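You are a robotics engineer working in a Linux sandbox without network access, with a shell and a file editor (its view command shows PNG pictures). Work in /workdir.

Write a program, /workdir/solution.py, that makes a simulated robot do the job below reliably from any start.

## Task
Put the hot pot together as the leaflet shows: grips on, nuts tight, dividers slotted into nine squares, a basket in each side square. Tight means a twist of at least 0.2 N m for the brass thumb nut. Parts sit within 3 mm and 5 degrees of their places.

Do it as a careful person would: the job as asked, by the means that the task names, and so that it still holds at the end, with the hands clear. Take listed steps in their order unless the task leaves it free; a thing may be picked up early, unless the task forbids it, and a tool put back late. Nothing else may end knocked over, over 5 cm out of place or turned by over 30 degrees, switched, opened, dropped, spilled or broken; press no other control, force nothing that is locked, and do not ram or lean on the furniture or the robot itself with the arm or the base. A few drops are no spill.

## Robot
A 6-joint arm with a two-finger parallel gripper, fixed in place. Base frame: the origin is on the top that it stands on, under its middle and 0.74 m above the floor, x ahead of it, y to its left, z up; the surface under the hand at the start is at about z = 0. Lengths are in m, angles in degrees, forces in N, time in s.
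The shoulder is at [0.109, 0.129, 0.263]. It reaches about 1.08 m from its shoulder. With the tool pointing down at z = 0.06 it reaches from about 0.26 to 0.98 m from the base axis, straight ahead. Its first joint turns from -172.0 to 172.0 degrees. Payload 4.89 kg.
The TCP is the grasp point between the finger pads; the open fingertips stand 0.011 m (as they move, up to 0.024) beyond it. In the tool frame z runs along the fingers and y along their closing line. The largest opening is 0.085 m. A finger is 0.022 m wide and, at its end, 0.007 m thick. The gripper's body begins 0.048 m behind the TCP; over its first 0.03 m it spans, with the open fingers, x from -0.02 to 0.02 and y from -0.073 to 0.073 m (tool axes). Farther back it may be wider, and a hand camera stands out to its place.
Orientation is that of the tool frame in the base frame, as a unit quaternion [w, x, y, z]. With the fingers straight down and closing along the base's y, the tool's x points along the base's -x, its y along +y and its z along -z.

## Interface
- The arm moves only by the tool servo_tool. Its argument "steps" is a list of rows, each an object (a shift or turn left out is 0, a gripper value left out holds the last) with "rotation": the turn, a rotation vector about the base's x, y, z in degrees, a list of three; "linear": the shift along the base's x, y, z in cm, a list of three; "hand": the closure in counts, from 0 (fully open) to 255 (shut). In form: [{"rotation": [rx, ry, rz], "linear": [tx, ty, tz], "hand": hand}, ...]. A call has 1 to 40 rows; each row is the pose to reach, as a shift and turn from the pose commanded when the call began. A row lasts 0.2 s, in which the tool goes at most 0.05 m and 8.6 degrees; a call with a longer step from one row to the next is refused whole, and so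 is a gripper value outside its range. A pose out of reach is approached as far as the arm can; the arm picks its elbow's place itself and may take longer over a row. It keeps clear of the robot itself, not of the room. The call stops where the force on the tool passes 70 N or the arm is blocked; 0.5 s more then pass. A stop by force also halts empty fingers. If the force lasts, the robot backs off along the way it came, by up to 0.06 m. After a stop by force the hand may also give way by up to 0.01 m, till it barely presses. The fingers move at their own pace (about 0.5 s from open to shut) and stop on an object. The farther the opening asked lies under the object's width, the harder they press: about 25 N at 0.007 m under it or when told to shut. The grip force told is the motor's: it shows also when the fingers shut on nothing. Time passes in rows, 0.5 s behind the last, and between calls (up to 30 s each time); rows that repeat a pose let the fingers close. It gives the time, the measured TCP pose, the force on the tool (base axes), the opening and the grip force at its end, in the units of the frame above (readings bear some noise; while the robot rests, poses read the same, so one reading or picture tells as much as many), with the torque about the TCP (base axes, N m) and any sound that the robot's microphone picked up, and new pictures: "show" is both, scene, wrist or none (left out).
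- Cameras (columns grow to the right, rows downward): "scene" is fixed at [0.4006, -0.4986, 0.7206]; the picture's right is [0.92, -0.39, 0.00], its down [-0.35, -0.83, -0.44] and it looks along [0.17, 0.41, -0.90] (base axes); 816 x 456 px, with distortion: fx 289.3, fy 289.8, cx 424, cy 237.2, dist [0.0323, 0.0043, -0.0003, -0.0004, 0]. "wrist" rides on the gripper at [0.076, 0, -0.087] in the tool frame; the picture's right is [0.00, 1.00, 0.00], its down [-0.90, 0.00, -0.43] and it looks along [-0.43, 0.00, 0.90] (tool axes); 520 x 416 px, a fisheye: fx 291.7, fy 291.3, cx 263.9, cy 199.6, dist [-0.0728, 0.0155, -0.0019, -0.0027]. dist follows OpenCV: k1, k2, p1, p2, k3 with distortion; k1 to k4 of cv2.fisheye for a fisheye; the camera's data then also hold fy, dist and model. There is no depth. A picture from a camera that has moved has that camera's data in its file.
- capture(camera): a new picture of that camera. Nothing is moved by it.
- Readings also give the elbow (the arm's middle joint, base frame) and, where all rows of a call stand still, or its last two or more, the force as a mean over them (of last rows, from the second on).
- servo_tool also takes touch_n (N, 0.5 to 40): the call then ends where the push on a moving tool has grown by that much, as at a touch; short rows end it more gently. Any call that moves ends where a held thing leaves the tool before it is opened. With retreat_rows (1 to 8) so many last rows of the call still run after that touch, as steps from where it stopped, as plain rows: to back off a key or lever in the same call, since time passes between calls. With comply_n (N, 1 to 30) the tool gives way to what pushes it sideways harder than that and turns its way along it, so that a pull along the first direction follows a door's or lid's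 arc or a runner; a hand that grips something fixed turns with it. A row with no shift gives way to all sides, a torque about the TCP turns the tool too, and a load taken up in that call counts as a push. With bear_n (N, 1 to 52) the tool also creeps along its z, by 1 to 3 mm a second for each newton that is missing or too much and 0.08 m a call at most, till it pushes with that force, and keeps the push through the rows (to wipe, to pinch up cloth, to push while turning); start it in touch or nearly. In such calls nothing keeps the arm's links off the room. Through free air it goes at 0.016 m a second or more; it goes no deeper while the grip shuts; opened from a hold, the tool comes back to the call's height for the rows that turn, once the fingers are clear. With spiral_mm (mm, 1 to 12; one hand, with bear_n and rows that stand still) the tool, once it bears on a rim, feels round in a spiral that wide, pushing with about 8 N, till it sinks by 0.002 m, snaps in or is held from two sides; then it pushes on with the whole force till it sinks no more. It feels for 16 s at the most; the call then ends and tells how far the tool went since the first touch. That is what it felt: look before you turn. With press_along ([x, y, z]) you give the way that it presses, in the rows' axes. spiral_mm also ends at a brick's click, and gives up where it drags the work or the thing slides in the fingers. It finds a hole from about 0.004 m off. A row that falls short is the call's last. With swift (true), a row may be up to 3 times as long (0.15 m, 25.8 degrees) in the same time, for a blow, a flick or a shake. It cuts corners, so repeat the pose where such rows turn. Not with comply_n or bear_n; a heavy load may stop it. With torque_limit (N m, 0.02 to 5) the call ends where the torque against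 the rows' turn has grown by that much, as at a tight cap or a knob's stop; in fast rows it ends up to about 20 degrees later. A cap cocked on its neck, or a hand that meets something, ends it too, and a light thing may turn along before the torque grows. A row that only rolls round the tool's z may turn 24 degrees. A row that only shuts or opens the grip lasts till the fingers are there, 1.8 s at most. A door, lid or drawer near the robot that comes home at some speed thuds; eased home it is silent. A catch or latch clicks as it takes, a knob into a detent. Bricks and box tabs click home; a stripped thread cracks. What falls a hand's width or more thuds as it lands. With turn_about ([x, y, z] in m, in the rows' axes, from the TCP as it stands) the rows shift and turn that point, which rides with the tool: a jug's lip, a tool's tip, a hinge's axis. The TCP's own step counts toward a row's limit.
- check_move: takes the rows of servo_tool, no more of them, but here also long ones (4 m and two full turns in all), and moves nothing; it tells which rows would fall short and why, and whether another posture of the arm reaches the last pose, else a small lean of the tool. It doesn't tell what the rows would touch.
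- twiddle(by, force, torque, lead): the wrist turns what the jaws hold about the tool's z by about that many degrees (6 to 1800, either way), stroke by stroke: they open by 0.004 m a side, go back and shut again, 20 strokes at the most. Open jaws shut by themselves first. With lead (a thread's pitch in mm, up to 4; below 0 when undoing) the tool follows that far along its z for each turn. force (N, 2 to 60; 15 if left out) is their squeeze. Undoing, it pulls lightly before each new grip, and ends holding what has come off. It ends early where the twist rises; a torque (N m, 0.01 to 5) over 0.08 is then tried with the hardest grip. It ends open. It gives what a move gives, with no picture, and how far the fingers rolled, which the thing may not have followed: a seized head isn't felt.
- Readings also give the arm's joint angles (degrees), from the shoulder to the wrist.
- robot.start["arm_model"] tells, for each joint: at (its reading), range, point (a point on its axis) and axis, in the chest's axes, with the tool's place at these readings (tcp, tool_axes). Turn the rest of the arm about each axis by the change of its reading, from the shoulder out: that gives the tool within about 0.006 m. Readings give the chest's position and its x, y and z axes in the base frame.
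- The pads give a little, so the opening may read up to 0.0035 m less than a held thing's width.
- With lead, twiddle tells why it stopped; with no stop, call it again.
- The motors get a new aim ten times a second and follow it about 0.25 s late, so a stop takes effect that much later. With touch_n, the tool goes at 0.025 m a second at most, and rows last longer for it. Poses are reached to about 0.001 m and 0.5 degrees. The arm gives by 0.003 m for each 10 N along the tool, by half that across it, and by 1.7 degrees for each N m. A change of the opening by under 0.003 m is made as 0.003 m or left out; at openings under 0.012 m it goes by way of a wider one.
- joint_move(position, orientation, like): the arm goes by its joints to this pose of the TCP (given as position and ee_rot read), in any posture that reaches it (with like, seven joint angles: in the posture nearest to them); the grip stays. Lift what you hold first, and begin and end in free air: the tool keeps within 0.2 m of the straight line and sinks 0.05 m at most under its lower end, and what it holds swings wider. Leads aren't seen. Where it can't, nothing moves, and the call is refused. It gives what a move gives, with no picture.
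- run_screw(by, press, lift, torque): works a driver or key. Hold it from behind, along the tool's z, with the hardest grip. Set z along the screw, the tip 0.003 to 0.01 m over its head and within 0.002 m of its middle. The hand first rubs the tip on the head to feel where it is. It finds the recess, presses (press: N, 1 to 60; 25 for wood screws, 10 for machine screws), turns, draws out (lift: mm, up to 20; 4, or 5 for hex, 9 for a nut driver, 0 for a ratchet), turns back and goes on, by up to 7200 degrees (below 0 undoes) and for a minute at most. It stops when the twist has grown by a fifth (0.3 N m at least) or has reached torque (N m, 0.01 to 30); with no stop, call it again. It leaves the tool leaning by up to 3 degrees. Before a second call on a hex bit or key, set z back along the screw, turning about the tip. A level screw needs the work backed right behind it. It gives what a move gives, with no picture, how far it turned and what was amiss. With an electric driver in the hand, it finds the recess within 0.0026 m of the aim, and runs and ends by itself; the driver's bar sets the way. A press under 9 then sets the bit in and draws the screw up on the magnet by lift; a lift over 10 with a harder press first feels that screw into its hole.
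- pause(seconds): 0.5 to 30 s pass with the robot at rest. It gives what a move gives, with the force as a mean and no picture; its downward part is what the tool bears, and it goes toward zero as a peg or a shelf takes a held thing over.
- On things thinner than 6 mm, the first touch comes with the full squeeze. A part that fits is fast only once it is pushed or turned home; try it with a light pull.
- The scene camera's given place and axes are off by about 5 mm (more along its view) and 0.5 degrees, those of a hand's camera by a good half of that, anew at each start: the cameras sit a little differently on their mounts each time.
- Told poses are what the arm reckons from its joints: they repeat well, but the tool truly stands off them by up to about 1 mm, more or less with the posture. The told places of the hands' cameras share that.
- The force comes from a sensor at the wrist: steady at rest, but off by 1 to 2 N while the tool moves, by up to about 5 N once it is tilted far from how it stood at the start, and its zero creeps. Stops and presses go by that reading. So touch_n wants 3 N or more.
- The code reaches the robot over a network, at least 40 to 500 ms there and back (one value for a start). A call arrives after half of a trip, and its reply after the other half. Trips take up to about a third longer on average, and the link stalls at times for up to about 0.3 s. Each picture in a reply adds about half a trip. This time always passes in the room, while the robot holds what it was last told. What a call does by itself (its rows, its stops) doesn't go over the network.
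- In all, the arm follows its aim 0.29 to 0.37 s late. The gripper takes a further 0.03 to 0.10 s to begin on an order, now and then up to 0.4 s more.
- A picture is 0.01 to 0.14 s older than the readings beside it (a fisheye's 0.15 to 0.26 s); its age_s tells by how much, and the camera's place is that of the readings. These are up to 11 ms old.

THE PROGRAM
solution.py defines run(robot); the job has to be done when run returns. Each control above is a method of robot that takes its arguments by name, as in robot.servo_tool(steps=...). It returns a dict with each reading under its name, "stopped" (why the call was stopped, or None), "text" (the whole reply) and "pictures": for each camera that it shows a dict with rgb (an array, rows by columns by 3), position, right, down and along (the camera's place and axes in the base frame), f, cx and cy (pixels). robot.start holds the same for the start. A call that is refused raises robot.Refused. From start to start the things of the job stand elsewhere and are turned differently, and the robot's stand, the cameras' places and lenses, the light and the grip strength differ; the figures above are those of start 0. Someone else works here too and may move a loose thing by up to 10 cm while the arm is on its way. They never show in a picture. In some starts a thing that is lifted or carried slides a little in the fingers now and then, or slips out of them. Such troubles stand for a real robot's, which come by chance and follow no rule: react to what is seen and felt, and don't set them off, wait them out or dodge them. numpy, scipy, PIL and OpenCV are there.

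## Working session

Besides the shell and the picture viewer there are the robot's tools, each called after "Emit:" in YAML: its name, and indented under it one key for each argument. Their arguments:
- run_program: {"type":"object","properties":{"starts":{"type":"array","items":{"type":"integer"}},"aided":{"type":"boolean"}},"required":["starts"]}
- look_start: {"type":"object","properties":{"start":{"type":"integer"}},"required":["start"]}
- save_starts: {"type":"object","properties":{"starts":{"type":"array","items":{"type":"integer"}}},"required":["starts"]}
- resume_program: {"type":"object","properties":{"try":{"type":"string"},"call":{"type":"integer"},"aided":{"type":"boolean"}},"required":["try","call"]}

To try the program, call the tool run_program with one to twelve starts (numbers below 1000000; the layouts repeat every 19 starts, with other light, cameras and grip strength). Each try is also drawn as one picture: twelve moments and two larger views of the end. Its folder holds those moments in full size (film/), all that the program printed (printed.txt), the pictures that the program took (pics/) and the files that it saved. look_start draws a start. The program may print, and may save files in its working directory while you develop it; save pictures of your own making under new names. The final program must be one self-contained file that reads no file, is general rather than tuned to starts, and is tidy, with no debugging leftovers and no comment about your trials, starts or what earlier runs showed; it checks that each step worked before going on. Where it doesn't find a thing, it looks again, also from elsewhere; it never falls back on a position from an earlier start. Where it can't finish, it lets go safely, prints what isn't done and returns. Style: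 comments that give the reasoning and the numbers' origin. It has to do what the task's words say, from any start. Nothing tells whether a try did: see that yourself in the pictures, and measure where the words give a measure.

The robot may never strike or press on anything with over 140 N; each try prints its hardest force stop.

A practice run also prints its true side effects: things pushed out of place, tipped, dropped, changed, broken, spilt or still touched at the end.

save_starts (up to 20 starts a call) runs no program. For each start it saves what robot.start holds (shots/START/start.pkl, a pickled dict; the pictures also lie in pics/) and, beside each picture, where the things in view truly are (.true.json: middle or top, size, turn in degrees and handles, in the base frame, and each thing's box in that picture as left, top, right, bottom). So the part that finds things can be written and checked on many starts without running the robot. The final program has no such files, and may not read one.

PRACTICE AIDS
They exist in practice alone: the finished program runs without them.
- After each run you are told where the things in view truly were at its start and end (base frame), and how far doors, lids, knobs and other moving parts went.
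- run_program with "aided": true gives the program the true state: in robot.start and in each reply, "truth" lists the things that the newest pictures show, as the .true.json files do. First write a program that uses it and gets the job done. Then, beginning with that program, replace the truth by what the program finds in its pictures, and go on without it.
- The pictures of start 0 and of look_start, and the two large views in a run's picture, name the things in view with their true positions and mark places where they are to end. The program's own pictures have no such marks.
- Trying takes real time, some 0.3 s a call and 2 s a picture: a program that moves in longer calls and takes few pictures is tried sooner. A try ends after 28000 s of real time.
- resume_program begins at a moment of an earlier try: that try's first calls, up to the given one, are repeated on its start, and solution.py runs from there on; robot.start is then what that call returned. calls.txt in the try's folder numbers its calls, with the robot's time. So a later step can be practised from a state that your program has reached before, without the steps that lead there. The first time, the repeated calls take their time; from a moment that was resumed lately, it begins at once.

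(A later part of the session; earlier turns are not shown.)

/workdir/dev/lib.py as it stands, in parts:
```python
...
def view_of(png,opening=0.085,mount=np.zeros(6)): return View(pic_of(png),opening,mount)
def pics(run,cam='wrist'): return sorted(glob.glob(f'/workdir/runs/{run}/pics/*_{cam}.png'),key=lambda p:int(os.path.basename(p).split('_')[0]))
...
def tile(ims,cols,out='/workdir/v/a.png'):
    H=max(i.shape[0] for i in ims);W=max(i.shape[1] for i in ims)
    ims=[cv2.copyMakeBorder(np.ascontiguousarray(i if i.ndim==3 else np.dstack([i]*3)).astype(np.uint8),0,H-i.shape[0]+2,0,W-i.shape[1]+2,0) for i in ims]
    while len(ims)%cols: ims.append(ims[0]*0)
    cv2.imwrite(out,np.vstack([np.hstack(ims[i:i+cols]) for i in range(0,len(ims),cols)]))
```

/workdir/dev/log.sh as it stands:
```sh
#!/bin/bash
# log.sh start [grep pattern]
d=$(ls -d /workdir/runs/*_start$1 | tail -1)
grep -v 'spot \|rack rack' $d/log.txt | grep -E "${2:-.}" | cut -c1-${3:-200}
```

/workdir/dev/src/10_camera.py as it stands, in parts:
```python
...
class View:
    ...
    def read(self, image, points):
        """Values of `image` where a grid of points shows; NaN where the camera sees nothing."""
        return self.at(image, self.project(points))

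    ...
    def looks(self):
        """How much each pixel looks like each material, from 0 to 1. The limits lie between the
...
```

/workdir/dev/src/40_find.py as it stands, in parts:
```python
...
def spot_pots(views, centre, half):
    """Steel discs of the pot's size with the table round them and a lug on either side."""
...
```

Emit:
run_program:
  starts: [57,58,59,60,61,62,63,64,65,66]

```text
start 57: the program ran to its end; ended at 2333 s after 936 calls; force stops 0; side effects: none; picture: runs/024_start57/film.png
truly, at the start (base frame, m): hot pot middle [0.58, -0.306, 0.042], turned -180.0 degrees; divider middle [0.918, -0.213, 0.039], turned -102.0 degrees; divider middle [0.879, -0.204, 0.039], turned -102.0 degrees; divider middle [0.839, -0.196, 0.039], turned -102.0 degrees; divider middle [0.8, -0.187, 0.039], turned -102.0 degrees; dipping basket middle [0.574, -0.111, 0.055], turned 140.0 degrees; dipping basket middle [0.094, -0.444, 0.055], turned -120.0 degrees; dipping basket middle [0.324, -0.289, 0.055], turned -45.0 degrees; dipping basket middle [0.225, -0.304, 0.055], turned 6.0 degrees; wooden grip middle [0.235, -0.521, 0.007], turned 116.0 degrees; wooden grip middle [0.415, -0.047, 0.007], turned 61.0 degrees; brass thumb nut middle [0.366, -0.424, 0.007], turned -165.0 degrees; brass thumb nut middle [0.283, -0.404, 0.007], turned -81.0 degrees
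truly, at the end (base frame, m): hot pot middle [0.583, -0.31, 0.042], turned -180.0 degrees; divider middle [0.583, -0.274, 0.033], turned -179.0 degrees; divider middle [0.584, -0.343, 0.033], turned 179.0 degrees; divider middle [0.619, -0.309, 0.033], turned -89.0 degrees; divider middle [0.734, 0.046, 0.001], turned -60.0 degrees; dipping basket middle [0.574, -0.111, 0.055], turned 140.0 degrees; dipping basket middle [0.094, -0.444, 0.055], turned -120.0 degrees; dipping basket middle [0.324, -0.289, 0.055], turned -45.0 degrees; dipping basket middle [0.225, -0.304, 0.055], turned 6.0 degrees; wooden grip middle [0.437, -0.312, 0.065], turned 180.0 degrees; wooden grip middle [0.73, -0.308, 0.065], turned 1.0 degrees; brass thumb nut middle [0.437, -0.311, 0.079], turned -158.0 degrees; brass thumb nut middle [0.729, -0.309, 0.079], turned -58.0 degrees; divider rack middle [0.859, -0.2, 0.014], turned 167.0 degrees
Setback: the divider does not go into its place
Setback: the divider does not go into its place
Setback: the divider does not go into its place
Setback: the divider does not go into its place
Setback: the divider does not go into its place
Setback: the divider does not go into its place
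Setback: the divider does not go into its place
Setback: the divider does not go into its place
Setback: the divider does not go into its place
Setback: the divider does not go into its place
Stopped: too many setbacks. Not done: divider, basket, basket, basket, basket.

start 58: the program ran to its end; ended at 1191 s after 371 calls; force stops 0; side effects: none; picture: runs/024_start58/film.png
truly, at the start (base frame, m): 
truly, at the end (base frame, m): hot pot middle [0.338, -0.551, 0.042], turned -102.0 degrees; divider middle [0.303, -0.544, 0.033], turned -102.0 degrees; divider middle [0.373, -0.559, 0.033], turned -102.0 degrees; divider middle [0.345, -0.516, 0.033], turned -12.0 degrees; divider middle [0.331, -0.586, 0.033], turned -12.0 degrees; dipping basket middle [0.325, -0.623, 0.059], turned 48.0 degrees; dipping basket middle [0.354, -0.479, 0.059], turned 16.0 degrees; dipping basket middle [0.267, -0.536, 0.059], turned -34.0 degrees; dipping basket middle [0.41, -0.565, 0.059], turned -161.0 degrees; wooden grip middle [0.309, -0.694, 0.065], turned 78.0 degrees; wooden grip middle [0.368, -0.409, 0.065], turned 78.0 degrees; brass thumb nut middle [0.368, -0.408, 0.079], turned -12.0 degrees; brass thumb nut middle [0.309, -0.694, 0.079], turned -119.0 degrees; leaflet middle [0.622, -0.431, 0.133], turned -90.0 degrees; divider rack middle [0.27, -0.243, 0.014], turned -88.0 degrees

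start 59: the program ran to its end; ended at 1210 s after 393 calls; force stops 0; side effects: none; picture: runs/024_start59/film.png
truly, at the start (base frame, m): hot pot middle [0.506, -0.242, 0.042], turned 139.0 degrees; divider middle [0.414, 0.172, 0.039], turned 9.0 degrees; divider middle [0.42, 0.133, 0.039], turned 9.0 degrees; divider middle [0.426, 0.093, 0.039], turned 9.0 degrees; divider middle [0.433, 0.054, 0.039], turned 9.0 degrees; dipping basket middle [0.929, -0.562, 0.055], turned 63.0 degrees; dipping basket middle [0.742, -0.217, 0.055], turned 68.0 degrees; dipping basket middle [1.034, -0.293, 0.055], turned 139.0 degrees; dipping basket middle [0.709, -0.469, 0.055], turned -64.0 degrees; wooden grip middle [0.924, -0.305, 0.007], turned -98.0 degrees; wooden grip middle [0.71, -0.337, 0.007], turned 121.0 degrees; brass thumb nut middle [0.799, -0.408, 0.007], turned -180.0 degrees; brass thumb nut middle [0.819, -0.478, 0.007], turned 134.0 degrees; divider rack middle [0.423, 0.113, 0.014], turned -81.0 degrees
truly, at the end (base frame, m): hot pot middle [0.505, -0.241, 0.042], turned 140.0 degrees; divider middle [0.528, -0.214, 0.033], turned -40.0 degrees; divider middle [0.481, -0.269, 0.033], turned -40.0 degrees; divider middle [0.477, -0.219, 0.033], turned 50.0 degrees; divider middle [0.532, -0.264, 0.033], turned 50.0 degrees; dipping basket middle [0.561, -0.289, 0.059], turned 113.0 degrees; dipping basket middle [0.449, -0.193, 0.059], turned 58.0 degrees; dipping basket middle [0.553, -0.186, 0.059], turned 158.0 degrees; dipping basket middle [0.458, -0.295, 0.059], turned -59.0 degrees; wooden grip middle [0.615, -0.336, 0.065], turned -40.0 degrees; wooden grip middle [0.394, -0.146, 0.065], turned 140.0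 degrees; brass thumb nut middle [0.616, -0.335, 0.079], turned 178.0 degrees; brass thumb nut middle [0.393, -0.146, 0.079], turned 133.0 degrees; leaflet middle [0.871, -0.036, 0.133], turned -45.0 degrees; divider rack middle [0.423, 0.113, 0.014], turned -81.0 degrees

start 60: the program ran to its end; ended at 1233 s after 417 calls; force stops 0; side effects: none; picture: runs/024_start60/film.png
truly, at the start (base frame, m): hot pot middle [0.303, -0.489, 0.042], turned -93.0 degrees; divider middle [0.279, -0.131, 0.039], turned -3.0 degrees; divider middle [0.277, -0.171, 0.039], turned -3.0 degrees; divider middle [0.275, -0.211, 0.039], turned -3.0 degrees; divider middle [0.273, -0.251, 0.039], turned -3.0 degrees; dipping basket middle [0.47, -0.878, 0.055], turned -160.0 degrees; dipping basket middle [0.059, -0.72, 0.055], turned 114.0 degrees; dipping basket middle [0.402, -0.712, 0.055], turned 48.0 degrees; dipping basket middle [0.224, -0.769, 0.055], turned 94.0 degrees; wooden grip middle [0.12, -0.596, 0.007], turned 59.0 degrees; wooden grip middle [0.338, -0.981, 0.007], turned -143.0 degrees; brass thumb nut middle [0.178, -0.879, 0.007], turned 33.0 degrees; brass thumb nut middle [0.358, -0.872, 0.007], turned 176.0 degrees; leaflet middle [0.583, -0.55, 0.133], turned -83.0 degrees; divider rack middle [0.276, -0.191, 0.014], turned -93.0 degrees
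truly, at the end (base frame, m): hot pot middle [0.302, -0.489, 0.042], turned -93.0 degrees; divider middle [0.267, -0.488, 0.033], turned -93.0 degrees; divider middle [0.339, -0.491, 0.033], turned -93.0 degrees; divider middle [0.304, -0.453, 0.033], turned -3.0 degrees; divider middle [0.302, -0.525, 0.033], turned -2.0 degrees; dipping basket middle [0.375, -0.492, 0.059], turned -148.0 degrees; dipping basket middle [0.229, -0.486, 0.059], turned 127.0 degrees; dipping basket middle [0.299, -0.563, 0.059], turned 45.0 degrees; dipping basket middle [0.306, -0.415, 0.059], turned 106.0 degrees; wooden grip middle [0.31, -0.343, 0.065], turned 87.0 degrees; wooden grip middle [0.295, -0.635, 0.065], turned -93.0 degrees; brass thumb nut middle [0.296, -0.635, 0.079], turned 37.0 degrees; brass thumb nut middle [0.309, -0.343, 0.079], turned -180.0 degrees; leaflet middle [0.583, -0.55, 0.133], turned -83.0 degrees; divider rack middle [0.276, -0.191, 0.014], turned -93.0 degrees
Setback: the jaws shut to 0.0 mm, which is no nut

start 61: the program ran to its end; ended at 2549 s after 859 calls; force stops 0; side effects: none; picture: runs/024_start61/film.png
truly, at the start (base frame, m): 
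truly, at the end (base frame, m): 
Setback: it slipped out of the fingers
Setback: the nut is nowhere to be seen
Setback: the nut is nowhere to be seen
Setback: the nut is nowhere to be seen
Setback: the nut is nowhere to be seen
Setback: the nut is nowhere to be seen
Setback: the nut is nowhere to be seen
Setback: the nut is nowhere to be seen
Setback: the nut is nowhere to be seen
Stopped: too many setbacks. Not done: nut, divider, divider, divider, divider, basket, basket, basket, basket.

start 62: the program ran to its end; ended at 1568 s after 478 calls; force stops 1, the hardest at 145 N; side effects: none; picture: runs/024_start62/film.png
truly, at the start (base frame, m): hot pot middle [0.541, -0.203, 0.042], turned 27.0 degrees; divider middle [0.344, 0.094, 0.039], turned 49.0 degrees; divider middle [0.374, 0.068, 0.039], turned 49.0 degrees; divider middle [0.404, 0.042, 0.039], turned 49.0 degrees; divider middle [0.435, 0.016, 0.039], turned 49.0 degrees; dipping basket middle [0.643, -0.389, 0.055], turned 133.0 degrees; dipping basket middle [0.871, -0.219, 0.055], turned -169.0 degrees; dipping basket middle [0.549, -0.556, 0.055], turned 23.0 degrees; dipping basket middle [0.671, -0.493, 0.055], turned -6.0 degrees; wooden grip middle [0.893, -0.333, 0.007], turned -90.0 degrees; wooden grip middle [0.773, -0.312, 0.007], turned 123.0 degrees; brass thumb nut middle [0.791, -0.522, 0.007], turned -145.0 degrees; brass thumb nut middle [0.692, -0.338, 0.007], turned 13.0 degrees; divider rack middle [0.389, 0.055, 0.014], turned -41.0 degrees; leaflet middle [0.741, 0.036, 0.133], turned -46.0 degrees
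truly, at the end (base frame, m): hot pot middle [0.541, -0.2, 0.042], turned 27.0 degrees; divider middle [0.526, -0.167, 0.033], turned 27.0 degrees; divider middle [0.557, -0.232, 0.033], turned 27.0 degrees; divider middle [0.574, -0.184, 0.033], turned -63.0 degrees; divider middle [0.486, 0.007, 0.001], turned 68.0 degrees; dipping basket middle [0.643, -0.389, 0.055], turned 133.0 degrees; dipping basket middle [0.871, -0.219, 0.055], turned -169.0 degrees; dipping basket middle [0.549, -0.556, 0.055], turned 23.0 degrees; dipping basket middle [0.671, -0.493, 0.055], turned -6.0 degrees; wooden grip middle [0.411, -0.266, 0.065], turned -153.0 degrees; wooden grip middle [0.671, -0.133, 0.065], turned -153.0 degrees; brass thumb nut middle [0.672, -0.134, 0.079], turned -127.0 degrees; brass thumb nut middle [0.411, -0.266, 0.079], turned 2.0 degrees; divider rack middle [0.368, 0.06, 0.014], turned -34.0 degrees; leaflet middle [0.746, 0.039, 0.133], turned -47.0 degrees
Setback: it slipped out of the fingers
Setback: the jaws shut to 0.0 mm, which is no divider
Setback: the jaws shut to 0.0 mm, which is no divider
Setback: the jaws shut to 0.0 mm, which is no divider
Setback: the hand cannot get at the divider where it lies
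Setback: the hand cannot get at the divider where it lies
Setback: the hand cannot get at the divider where it lies
Setback: the hand cannot get at the divider where it lies
Setback: the hand cannot get at the divider where it lies
Stopped: too many setbacks. Not done: divider, basket, basket, basket, basket.

start 63: the program ran to its end; ended at 1915 s after 628 calls; force stops 0; side effects: none; picture: runs/024_start63/film.png
truly, at the start (base frame, m): hot pot middle [0.319, -0.536, 0.042], turned -78.0 degrees; divider middle [0.298, -0.18, 0.039], turned 19.0 degrees; divider middle [0.311, -0.218, 0.039], turned 19.0 degrees; divider middle [0.325, -0.256, 0.039], turned 19.0 degrees; divider middle [0.338, -0.294, 0.039], turned 19.0 degrees; dipping basket middle [0.091, -0.549, 0.055], turned -34.0 degrees; dipping basket middle [0.329, -0.817, 0.055], turned -67.0 degrees; dipping basket middle [0.28, -0.935, 0.055], turned -144.0 degrees; dipping basket middle [0.4, -0.945, 0.055], turned 0.0 degrees; wooden grip middle [0.106, -0.729, 0.007], turned 89.0 degrees; wooden grip middle [0.474, -0.826, 0.007], turned 64.0 degrees; brass thumb nut middle [0.207, -0.965, 0.007], turned -5.0 degrees; brass thumb nut middle [0.037, -0.797, 0.007], turned 76.0 degrees; leaflet middle [0.593, -0.556, 0.133], turned -94.0 degrees; divider rack middle [0.318, -0.237, 0.014], turned -71.0 degrees
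truly, at the end (base frame, m): hot pot middle [0.319, -0.533, 0.042], turned -77.0 degrees; divider middle [0.354, -0.525, 0.033], turned -77.0 degrees; divider middle [0.284, -0.542, 0.033], turned 103.0 degrees; divider middle [0.31, -0.498, 0.033], turned 13.0 degrees; divider middle [0.327, -0.568, 0.033], turned 13.0 degrees; dipping basket middle [0.247, -0.55, 0.059], turned 51.0 degrees; dipping basket middle [0.302, -0.462, 0.059], turned -54.0 degrees; dipping basket middle [0.335, -0.604, 0.059], turned -131.0 degrees; dipping basket middle [0.391, -0.516, 0.059], turned 113.0 degrees; wooden grip middle [0.285, -0.391, 0.065], turned 103.0 degrees; wooden grip middle [0.35, -0.676, 0.065], turned 102.0 degrees; brass thumb nut middle [0.351, -0.676, 0.079], turned 7.0 degrees; brass thumb nut middle [0.286, -0.391, 0.079], turned 101.0 degrees; leaflet middle [0.593, -0.556, 0.133], turned -94.0 degrees; divider rack middle [0.318, -0.236, 0.014], turned -70.0 degrees
Setback: a basket has left its place
Setback: a basket has left its place
Setback: a basket has left its place

start 64: the program ran to its end; ended at 1551 s after 537 calls; force stops 0; side effects: none; picture: runs/024_start64/film.png
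truly, at the start (base frame, m): hot pot middle [0.269, 0.568, 0.042], turned 19.0 degrees; divider middle [0.337, 0.202, 0.039], turned -156.0 degrees; divider middle [0.321, 0.239, 0.039], turned -156.0 degrees; divider middle [0.304, 0.276, 0.039], turned -156.0 degrees; divider middle [0.288, 0.312, 0.039], turned -156.0 degrees; dipping basket middle [0.195, 0.868, 0.055], turned -129.0 degrees; dipping basket middle [0.314, 0.803, 0.055], turned 118.0 degrees; dipping basket middle [0.214, 0.774, 0.055], turned 93.0 degrees; dipping basket middle [0.297, 0.95, 0.055], turned 38.0 degrees; wooden grip middle [0.032, 0.87, 0.007], turned -113.0 degrees; wooden grip middle [0.056, 0.982, 0.007], turned 168.0 degrees; brass thumb nut middle [-0.057, 0.833, 0.007], turned 29.0 degrees; brass thumb nut middle [0.114, 0.803, 0.007], turned -71.0 degrees; leaflet middle [-0.063, 0.545, 0.133], turned 96.0 degrees
truly, at the end (base frame, m): hot pot middle [0.269, 0.567, 0.042], turned 19.0 degrees; divider middle [0.281, 0.533, 0.033], turned -161.0 degrees; divider middle [0.257, 0.601, 0.033], turned -161.0 degrees; divider middle [0.303, 0.579, 0.033], turned -71.0 degrees; divider middle [0.236, 0.556, 0.033], turned 110.0 degrees; dipping basket middle [0.338, 0.589, 0.059], turned -140.0 degrees; dipping basket middle [0.245, 0.635, 0.059], turned 122.0 degrees; dipping basket middle [0.201, 0.542, 0.059], turned -154.0 degrees; dipping basket middle [0.293, 0.496, 0.059], turned 27.0 degrees; wooden grip middle [0.407, 0.615, 0.065], turned -161.0 degrees; wooden grip middle [0.132, 0.519, 0.065], turned -161.0 degrees; brass thumb nut middle [0.131, 0.519, 0.079], turned 14.0 degrees; brass thumb nut middle [0.407, 0.615, 0.079], turned -99.0 degrees; leaflet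 middle [-0.063, 0.545, 0.133], turned 96.0 degrees; divider rack middle [0.312, 0.257, 0.014], turned 114.0 degrees
Setback: a basket has left its place
Setback: a basket has left its place
Setback: a basket has left its place

start 65: the program ran to its end; ended at 1943 s after 681 calls; force stops 0; side effects: none; picture: runs/024_start65/film.png
truly, at the start (base frame, m): hot pot middle [0.515, -0.179, 0.042], turned 40.0 degrees; divider middle [0.358, 0.134, 0.039], turned 52.0 degrees; divider middle [0.389, 0.109, 0.039], turned 52.0 degrees; divider middle [0.421, 0.085, 0.039], turned 52.0 degrees; divider middle [0.452, 0.06, 0.039], turned 52.0 degrees; dipping basket middle [0.715, -0.346, 0.055], turned -134.0 degrees; dipping basket middle [0.803, -0.452, 0.055], turned -124.0 degrees; dipping basket middle [0.575, -0.417, 0.055], turned -144.0 degrees; dipping basket middle [0.915, -0.453, 0.055], turned 145.0 degrees; wooden grip middle [0.747, -0.244, 0.007], turned -55.0 degrees; wooden grip middle [0.864, -0.352, 0.007], turned 44.0 degrees; brass thumb nut middle [0.902, -0.294, 0.007], turned -160.0 degrees; brass thumb nut middle [0.802, -0.167, 0.007], turned -60.0 degrees
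truly, at the end (base frame, m): hot pot middle [0.517, -0.174, 0.042], turned 41.0 degrees; divider middle [0.494, -0.147, 0.033], turned 41.0 degrees; divider middle [0.541, -0.201, 0.033], turned 41.0 degrees; divider middle [0.545, -0.15, 0.033], turned -49.0 degrees; divider middle [0.491, -0.198, 0.033], turned 131.0 degrees; dipping basket middle [0.47, -0.119, 0.059], turned -123.0 degrees; dipping basket middle [0.461, -0.222, 0.059], turned -13.0 degrees; dipping basket middle [0.573, -0.126, 0.059], turned -118.0 degrees; dipping basket middle [0.565, -0.23, 0.059], turned 140.0 degrees; wooden grip middle [0.628, -0.079, 0.065], turned 41.0 degrees; wooden grip middle [0.407, -0.27, 0.065], turned 41.0 degrees; brass thumb nut middle [0.627, -0.079, 0.079], turned -159.0 degrees; brass thumb nut middle [0.406, -0.27, 0.079], turned -149.0 degrees; divider rack middle [0.405, 0.097, 0.014], turned -38.0 degrees; leaflet middle [0.824, 0.025, 0.133], turned -45.0 degrees
Setback: a basket has left its place
Setback: a basket has left its place
Setback: a basket has left its place
Setback: a basket has left its place
Setback: a basket has left its place

start 66: the program ran to its end; ended at 131 s after 48 calls; force stops 0; side effects: none; picture: runs/024_start66/film.png
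truly, at the start (base frame, m): hot pot middle [0.532, -0.15, 0.042], turned -40.0 degrees; divider middle [0.316, 0.155, 0.039], turned 43.0 degrees; divider middle [0.344, 0.126, 0.039], turned 43.0 degrees; divider middle [0.371, 0.097, 0.039], turned 43.0 degrees; divider middle [0.399, 0.068, 0.039], turned 43.0 degrees; dipping basket middle [0.74, -0.397, 0.055], turned -170.0 degrees; dipping basket middle [0.671, -0.476, 0.055], turned -138.0 degrees; dipping basket middle [0.974, -0.349, 0.055], turned 170.0 degrees; dipping basket middle [0.816, -0.457, 0.055], turned 142.0 degrees; wooden grip middle [0.408, -0.305, 0.007], turned -92.0 degrees; wooden grip middle [0.651, -0.333, 0.007], turned 131.0 degrees; brass thumb nut middle [0.752, -0.231, 0.007], turned 129.0 degrees; brass thumb nut middle [0.938, -0.476, 0.007], turned -110.0 degrees; divider rack middle [0.357, 0.112, 0.014], turned -47.0 degrees; leaflet middle [0.744, 0.002, 0.133], turned -46.0 degrees
truly, at the end (base frame, m): hot pot middle [0.532, -0.15, 0.042], turned -40.0 degrees; divider middle [0.316, 0.155, 0.039], turned 43.0 degrees; divider middle [0.344, 0.126, 0.039], turned 43.0 degrees; divider middle [0.371, 0.097, 0.039], turned 43.0 degrees; divider middle [0.399, 0.068, 0.039], turned 43.0 degrees; dipping basket middle [0.74, -0.397, 0.055], turned -170.0 degrees; dipping basket middle [0.671, -0.476, 0.055], turned -138.0 degrees; dipping basket middle [0.974, -0.349, 0.055], turned 170.0 degrees; dipping basket middle [0.816, -0.457, 0.055], turned 142.0 degrees; wooden grip middle [0.408, -0.305, 0.007], turned -92.0 degrees; wooden grip middle [0.651, -0.333, 0.007], turned 131.0 degrees; brass thumb nut middle [0.752, -0.231, 0.007], turned 129.0 degrees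; brass thumb nut middle [0.938, -0.476, 0.007], turned -110.0 degrees; leaflet middle [0.744, 0.002, 0.133], turned -46.0 degrees
Stopped: the pot was not found. Not done: grip, grip, nut, nut, divider, divider, divider, divider, basket, basket, basket, basket.
```

```bash
cd /workdir; cat dev/src/40_find.py; dev/log.sh 66
```

```text
# ---------------------------------------------------------------------------------- finding

class Plan:
    """A square of the table seen from above, put together from several pictures. What lies at
    the plan's height is sharp in it; other things are smeared, differently by each picture."""

    def __init__(self, views, centre, half, height, cell):
        ticks = np.arange(-half, half + cell / 2, cell)
        x, y = np.meshgrid(ticks + centre[0], ticks + centre[1])
        self.points = np.stack([x, y, np.full_like(x, height)], -1)
        self.cell = cell
        self.sights = []
        for view in views:
            sight = view.place - self.points
            steepness = sight[..., 2] / np.linalg.norm(sight, axis=-1)
            self.sights.append((view, view.project(self.points), steepness ** 6))

    def share(self, material):
        """The material's share in each cell, steep pictures counting most; 0 where none shows."""
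        total, weights = 0.0, 1e-9
        for view, pixels, weight in self.sights:
            value = view.at(view.looks[material], pixels)
            total = total + np.nan_to_num(value) * weight
            weights = weights + np.isfinite(value) * weight
        return (total / weights).astype(np.float32)

    def mean_over(self, image, shape, reach, yaw):
        """The mean of `image` over a shape (a test of x, y) laid on every cell, turned by `yaw`."""
        count = math.ceil(reach / self.cell)
        x, y = np.meshgrid(*[np.arange(-3 * count - 1, 3 * count + 2) * self.cell / 3] * 2)
        c, s = math.cos(math.radians(yaw)), math.sin(math.radians(yaw))
        fine = shape(x * c + y * s, y * c - x * s).astype(np.float32)
        kernel = cv2.resize(fine, (2 * count + 1,) * 2, interpolation=cv2.INTER_AREA)
        return cv2.filter2D(image, -1, kernel / kernel.sum(), borderType=cv2.BORDER_CONSTANT)

    def peaks(self, score_at, yaws, least, apart, allowed=True):
        """The best places and turns by `score_at(yaw)`, as (score, [x, y, 0], yaw), best first."""
        scores = np.array([score_at(yaw) for yaw in yaws])
        best = scores.max(0) * allowed
        found = []
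        while best.max() > least:
            at = np.unravel_index(best.argmax(), best.shape)
            found.append((float(best[at]), self.points[at] * [1, 1, 0], yaws[scores[:, at[0], at[1]].argmax()]))
            best[np.linalg.norm(self.points - self.points[at], axis=-1) < apart] = 0.0
        return found


def rectangle(half_x, half_y, middle_x=0.0):
    return lambda x, y: (np.abs(x - middle_x) < half_x) & (np.abs(y) < half_y)


def ring(inner, outer):
    return lambda x, y: (np.hypot(x, y) >= inner) & (np.hypot(x, y) < outer)


def frame(half_x, half_y, gap, width):
    outer = rectangle(half_x + gap + width, half_y + gap + width)
    return lambda x, y: outer(x, y) & ~rectangle(half_x + gap, half_y + gap)(x, y)


def spot_pots(views, centre, half):
    """Steel discs of the pot's size with the table round them and a lug on either side."""
    plan = Plan(views, centre, half, 0.064, 0.005)
    steel, table = plan.share("steel"), plan.share("table")
    disc = plan.mean_over(steel, ring(0.0, 0.106), 0.11, 0.0) * plan.mean_over(table, ring(0.121, 0.14), 0.14, 0.0)

    def score(yaw):
        lugs = plan.mean_over(steel, lambda x, y: rectangle(0.02, 0.033, 0.14)(np.abs(x), y), 0.165, yaw)
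        return disc * (1.0 + lugs) / 2

    return plan.peaks(score, np.arange(0.0, 180.0, 4.0), 0.2, 0.15)


def spot_leaflets(views, pot):
    """The leaflet's lower edge, 0.42 long: paper behind it, table before it and past its ends
    (which tells it from the table's own edge). The yaw points from that edge to the back."""
    plan = Plan(views, pot, 0.6, 0.0, 0.005)
    paper, table = plan.share("paper"), plan.share("table")

    def past_ends(x, y):
        return rectangle(0.015, 0.245, 0.015)(x, y) & (np.abs(y) > 0.215)

    def score(yaw):
        return (plan.mean_over(paper, rectangle(0.015, 0.21, 0.015), 0.215, yaw)
                * plan.mean_over(table, rectangle(0.015, 0.21, -0.015), 0.215, yaw)
                * (0.3 + 0.7 * plan.mean_over(table, past_ends, 0.25, yaw))
                * ((plan.points - pot) @ heading(yaw) > 0.12))

    near = np.linalg.norm(plan.points - pot, axis=-1) < 0.35
    return plan.peaks(score, np.arange(0.0, 360.0, 3.0), 0.35, 0.3, near)


def spot_wall(views, leaflet):
    """The wall stands along the table's edge behind the leaflet, which may be some degrees askew to
    it. That edge shows to both sides of the leaflet; where it doesn't, the leaflet's back stands in."""
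    plan = Plan(views, leaflet.place, 0.65, 0.0, 0.005)
    table, points = plan.share("table").ravel(), plan.points.reshape(-1, 3) - leaflet.place
    found = [(0.2, LEAFLET_DEPTH, leaflet.yaw)]
    for yaw in leaflet.yaw + np.arange(-12.0, 12.1, 0.5):
        back, side, _ = (points @ level_axes(yaw)).T
        beside = np.abs(np.abs(side) - 0.45) < 0.15
        sums, depths = np.histogram(back[beside], 60, (0.05, 0.35), weights=table[beside])
        steps = np.correlate(sums / np.histogram(back[beside], depths)[0], [0.5, 0.5, -0.5, -0.5])
        found.append((steps.max(), depths[steps.argmax() + 2], yaw))
    _, depth, yaw = max(found)
    note('wall', *max(found))  #DBG
    return upright("wall", leaflet.place + depth * heading(yaw), yaw)


# What each loose thing shows from above: material, height, its shape, a band round it that is
# free of that material, and the reach of both.
PATCHES = {"grip": ("wood", 0.012, rectangle(0.038, 0.012), frame(0.040, 0.014, 0.006, 0.008), 0.062),
           "nut": ("brass", 0.011, ring(0.003, 0.012), ring(0.020, 0.028), 0.028),
           "basket": ("red", 0.098, ring(0.0, 0.007), ring(0.020, 0.028), 0.028),
           "rack": ("rack", 0.020, ring(0.0, 0.060), ring(0.130, 0.160), 0.160)}


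def spot_parts(views, kind, centre, half, blocks):
    """Things of a kind that lie clear of these obstacles. The table has to show round them,
    which rules out the leaflet's drawings and the furniture."""
    material, height, shape, band, reach = PATCHES[kind]
    plan = Plan(views, centre, half + reach, height, 0.006 if kind == "rack" else 0.002)
    stuff = plan.share(material)
    allowed = plan.mean_over(plan.share("table"), band, reach, 0.0) > 0.25
    allowed &= np.linalg.norm((plan.points - centre)[..., :2], axis=-1) < half
    if blocks:
        allowed[allowed] = distance(plan.points[allowed] * [1, 1, 0], blocks) > 0.006

    def score(yaw):
        return plan.mean_over(stuff, shape, reach, yaw) - plan.mean_over(stuff, band, reach, yaw)

    yaws = np.arange(0.0, 180.0, 6.0) if kind == "grip" else [0.0]
    return plan.peaks(score, yaws, 0.4, 0.75 * reach, allowed)


def spot_dividers(views, rack):
    """The dividers' faces mirror the table and the rack, but their top edges show as grey lines."""
    plan = Plan(views, rack, 0.2, RACK_TOP, 0.001)
    steel = plan.share("steel")

    def score(yaw):
        return (plan.mean_over(steel, rectangle(0.101, 0.0013), 0.11, yaw)
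                - plan.mean_over(steel, frame(0.101, 0.0013, 0.003, 0.005), 0.11, yaw))

    near = np.linalg.norm((plan.points - rack)[..., :2], axis=-1) < 0.11
    rough = plan.peaks(score, np.arange(0.0, 180.0, 2.0), 0.12, 1.0, near)
    if not rough:
        return []
    found = []
    for peak in plan.peaks(score, rough[0][2] + np.arange(-3.0, 3.1, 0.5), 0.3, 0.02, near):
        # A line also fits fairly well when shifted along itself; keep the best on each line.
        if all(abs((peak[1] - other[1]) @ heading(other[2] + 90.0)) > 0.015 for other in found):
            found.append(peak)
    return found


[21 53.5] pot 0.4099 0.4711
[30 79.3] pot 0.4284 0.4711
[39 105.0] pot 0.487 0.4711
[48 131.2] pot 0.4873 0.4711
[48 131.2] cpu 2.231
```

View /workdir/runs/024_start66/film.png

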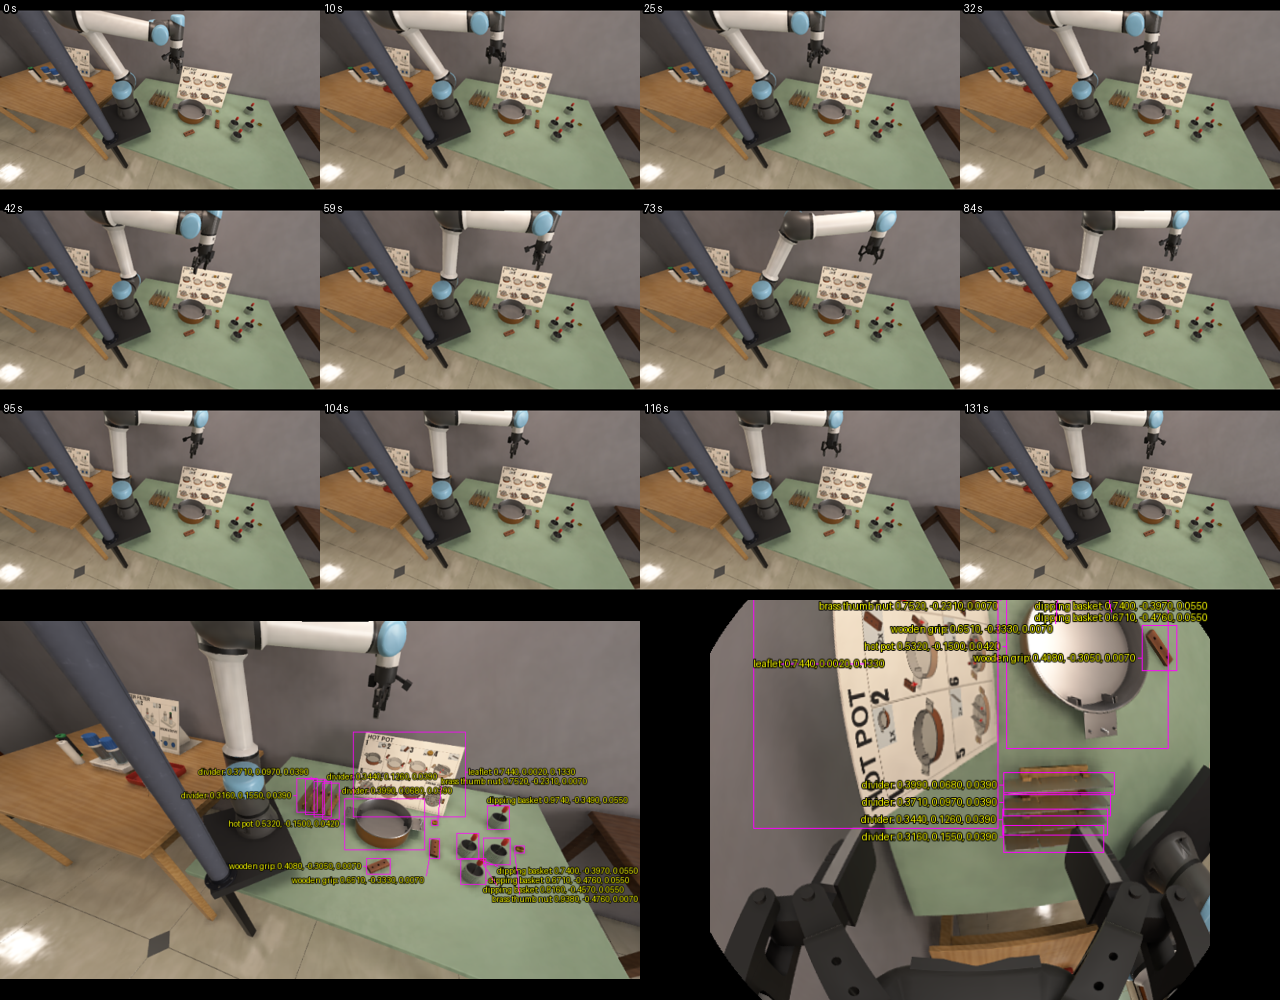

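```bash
cd /workdir; cat dev/runlib.py; ls runs/024_start66/pics | grep png | tr '\n' ' '; cat > dev/t_a.py <<'E'
exec(open('/workdir/dev/runlib.py').read())
def note(*a): pass
ps=pics('024_start66')
vs=[view_of(p) for p in ps[5:9]]
print(ps[5:9])
ims=[]
for v in vs[:3]:
    ims+=[np.clip(v.rgb[...,::-1],0,255), np.dstack([v.looks['steel'],v.looks['table'],v.looks['wood']])*255]
tile(ims,2)
print(spot_pots(vs,np.array([.53,-.15,0]),0.35))
E
python3 dev/t_a.py
```

```text
exec(open('/workdir/dev/lib.py').read())
def mount_of(run):
    l=[x for x in open(f'/workdir/runs/{run}/log.txt') if 'calib' in x][0]
    a=re.findall(r'\[([-\d. e]+)\]',l.split('calib')[1]); m=np.array(a[0].split(),float)*1e-3; r=np.radians(np.array(a[1].split(),float)); return np.r_[m,r]
class Run:
    def __init__(s,run):
        if not os.path.isdir(f'/workdir/runs/{run}'): run=os.path.basename(sorted(glob.glob(f'/workdir/runs/*_start{run}'))[-1])
        s.run=run; s.calls=pickle.load(open(f'/workdir/runs/{run}/calls.pkl','rb')); s.by={c[0]:c for c in s.calls}
        try: s.mount=mount_of(run)
        except Exception: s.mount=np.zeros(6)
        ns=[c[0] for c in s.calls if 'wrist' in (c[3].get('pictures') or {})]
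        at={tuple(np.round(json.load(open(p[:-4]+".json"))["position"],5))+(round(json.load(open(p[:-4]+".json")).get("age_s",0),3),):p for p in pics(run)}
        key=lambda d:tuple(np.round(d["position"],5))+(round(d.get("age_s",0),3),)
        s.png=dict(zip(ns,pics(run)[1:])) if len(pics(run))==len(ns)+1 else {n:at[key(s.by[n][3]["pictures"]["wrist"])] for n in ns if key(s.by[n][3]["pictures"]["wrist"]) in at}
    def arm(s,n):
        class R: start=s.by[n][3]
        a=Arm(R); a.mount=s.mount; return a
    def view(s,n): return view_of(s.png[n],s.by[n][3]['opening'],s.mount)
    def img(s,n):
        im=cv2.imread(s.png[n]); cv2.putText(im,str(n),(230,410),0,0.7,(0,255,255),2); return im
    def truth(s,n,name=''): return [(t['name'],t['centre'],t['yaw'],t['tilt']) for t in s.by[n][3].get('truth',[]) if name in t['name']]
    def show(s,ns,cols=3):
        tile([s.img(n) for n in ns if n in s.png],cols)
    def last(s,k,upto=10**9): return [n for n in s.png if n<=upto][-k:]
def drawfit(r,n,t,S=2,reach=3,box=(0,0,520,330)):
    v=r.view(n); x0,y0,w,h=box
    im=cv2.resize(r.img(n)[y0:y0+h,x0:x0+w],None,fx=S,fy=S,interpolation=cv2.INTER_CUBIC)
    pts,edges,nor,_=trace(v,t,reach)
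    f=lambda u:tuple(np.round(((u-[x0,y0]+.5)*S-.5)*16).astype(int))
    for u in v.project(t.point(OUTLINES[t.kind][0]((v.place-t.place)@t.axes)[:,0])): cv2.circle(im,f(u),12,(255,255,0),-1,cv2.LINE_AA,4)
    miss=((v.project(t.point(pts))-edges)*nor).sum(1)
    for u,m in zip(edges,miss): cv2.circle(im,f(u),24,(0,0,255) if abs(m)<1 else (255,0,255),-1,cv2.LINE_AA,4)
    return im
000_scene.png 000_wrist.png 003_scene.png 007_wrist.png 009_wrist.png 012_wrist.png 015_wrist.png 020_wrist.png 023_wrist.png 025_wrist.png 028_wrist.png 032_wrist.png 035_wrist.png 038_wrist.png 041_wrist.png 045_wrist.png 048_wrist.png 051_wrist.png 054_wrist.png 058_wrist.png 061_wrist.png 064_wrist.png 066_wrist.png ['/workdir/runs/024_start66/pics/020_wrist.png', '/workdir/runs/024_start66/pics/023_wrist.png', '/workdir/runs/024_start66/pics/025_wrist.png', '/workdir/runs/024_start66/pics/028_wrist.png']
[(0.4098721742630005, array([ 0.53, -0.15,  0.  ]), np.float64(140.0)), (0.25666582584381104, array([0.625, 0.07 , 0.   ]), np.float64(64.0)), (0.24251089990139008, array([ 0.785, -0.105,  0.   ]), np.float64(116.0))]
```

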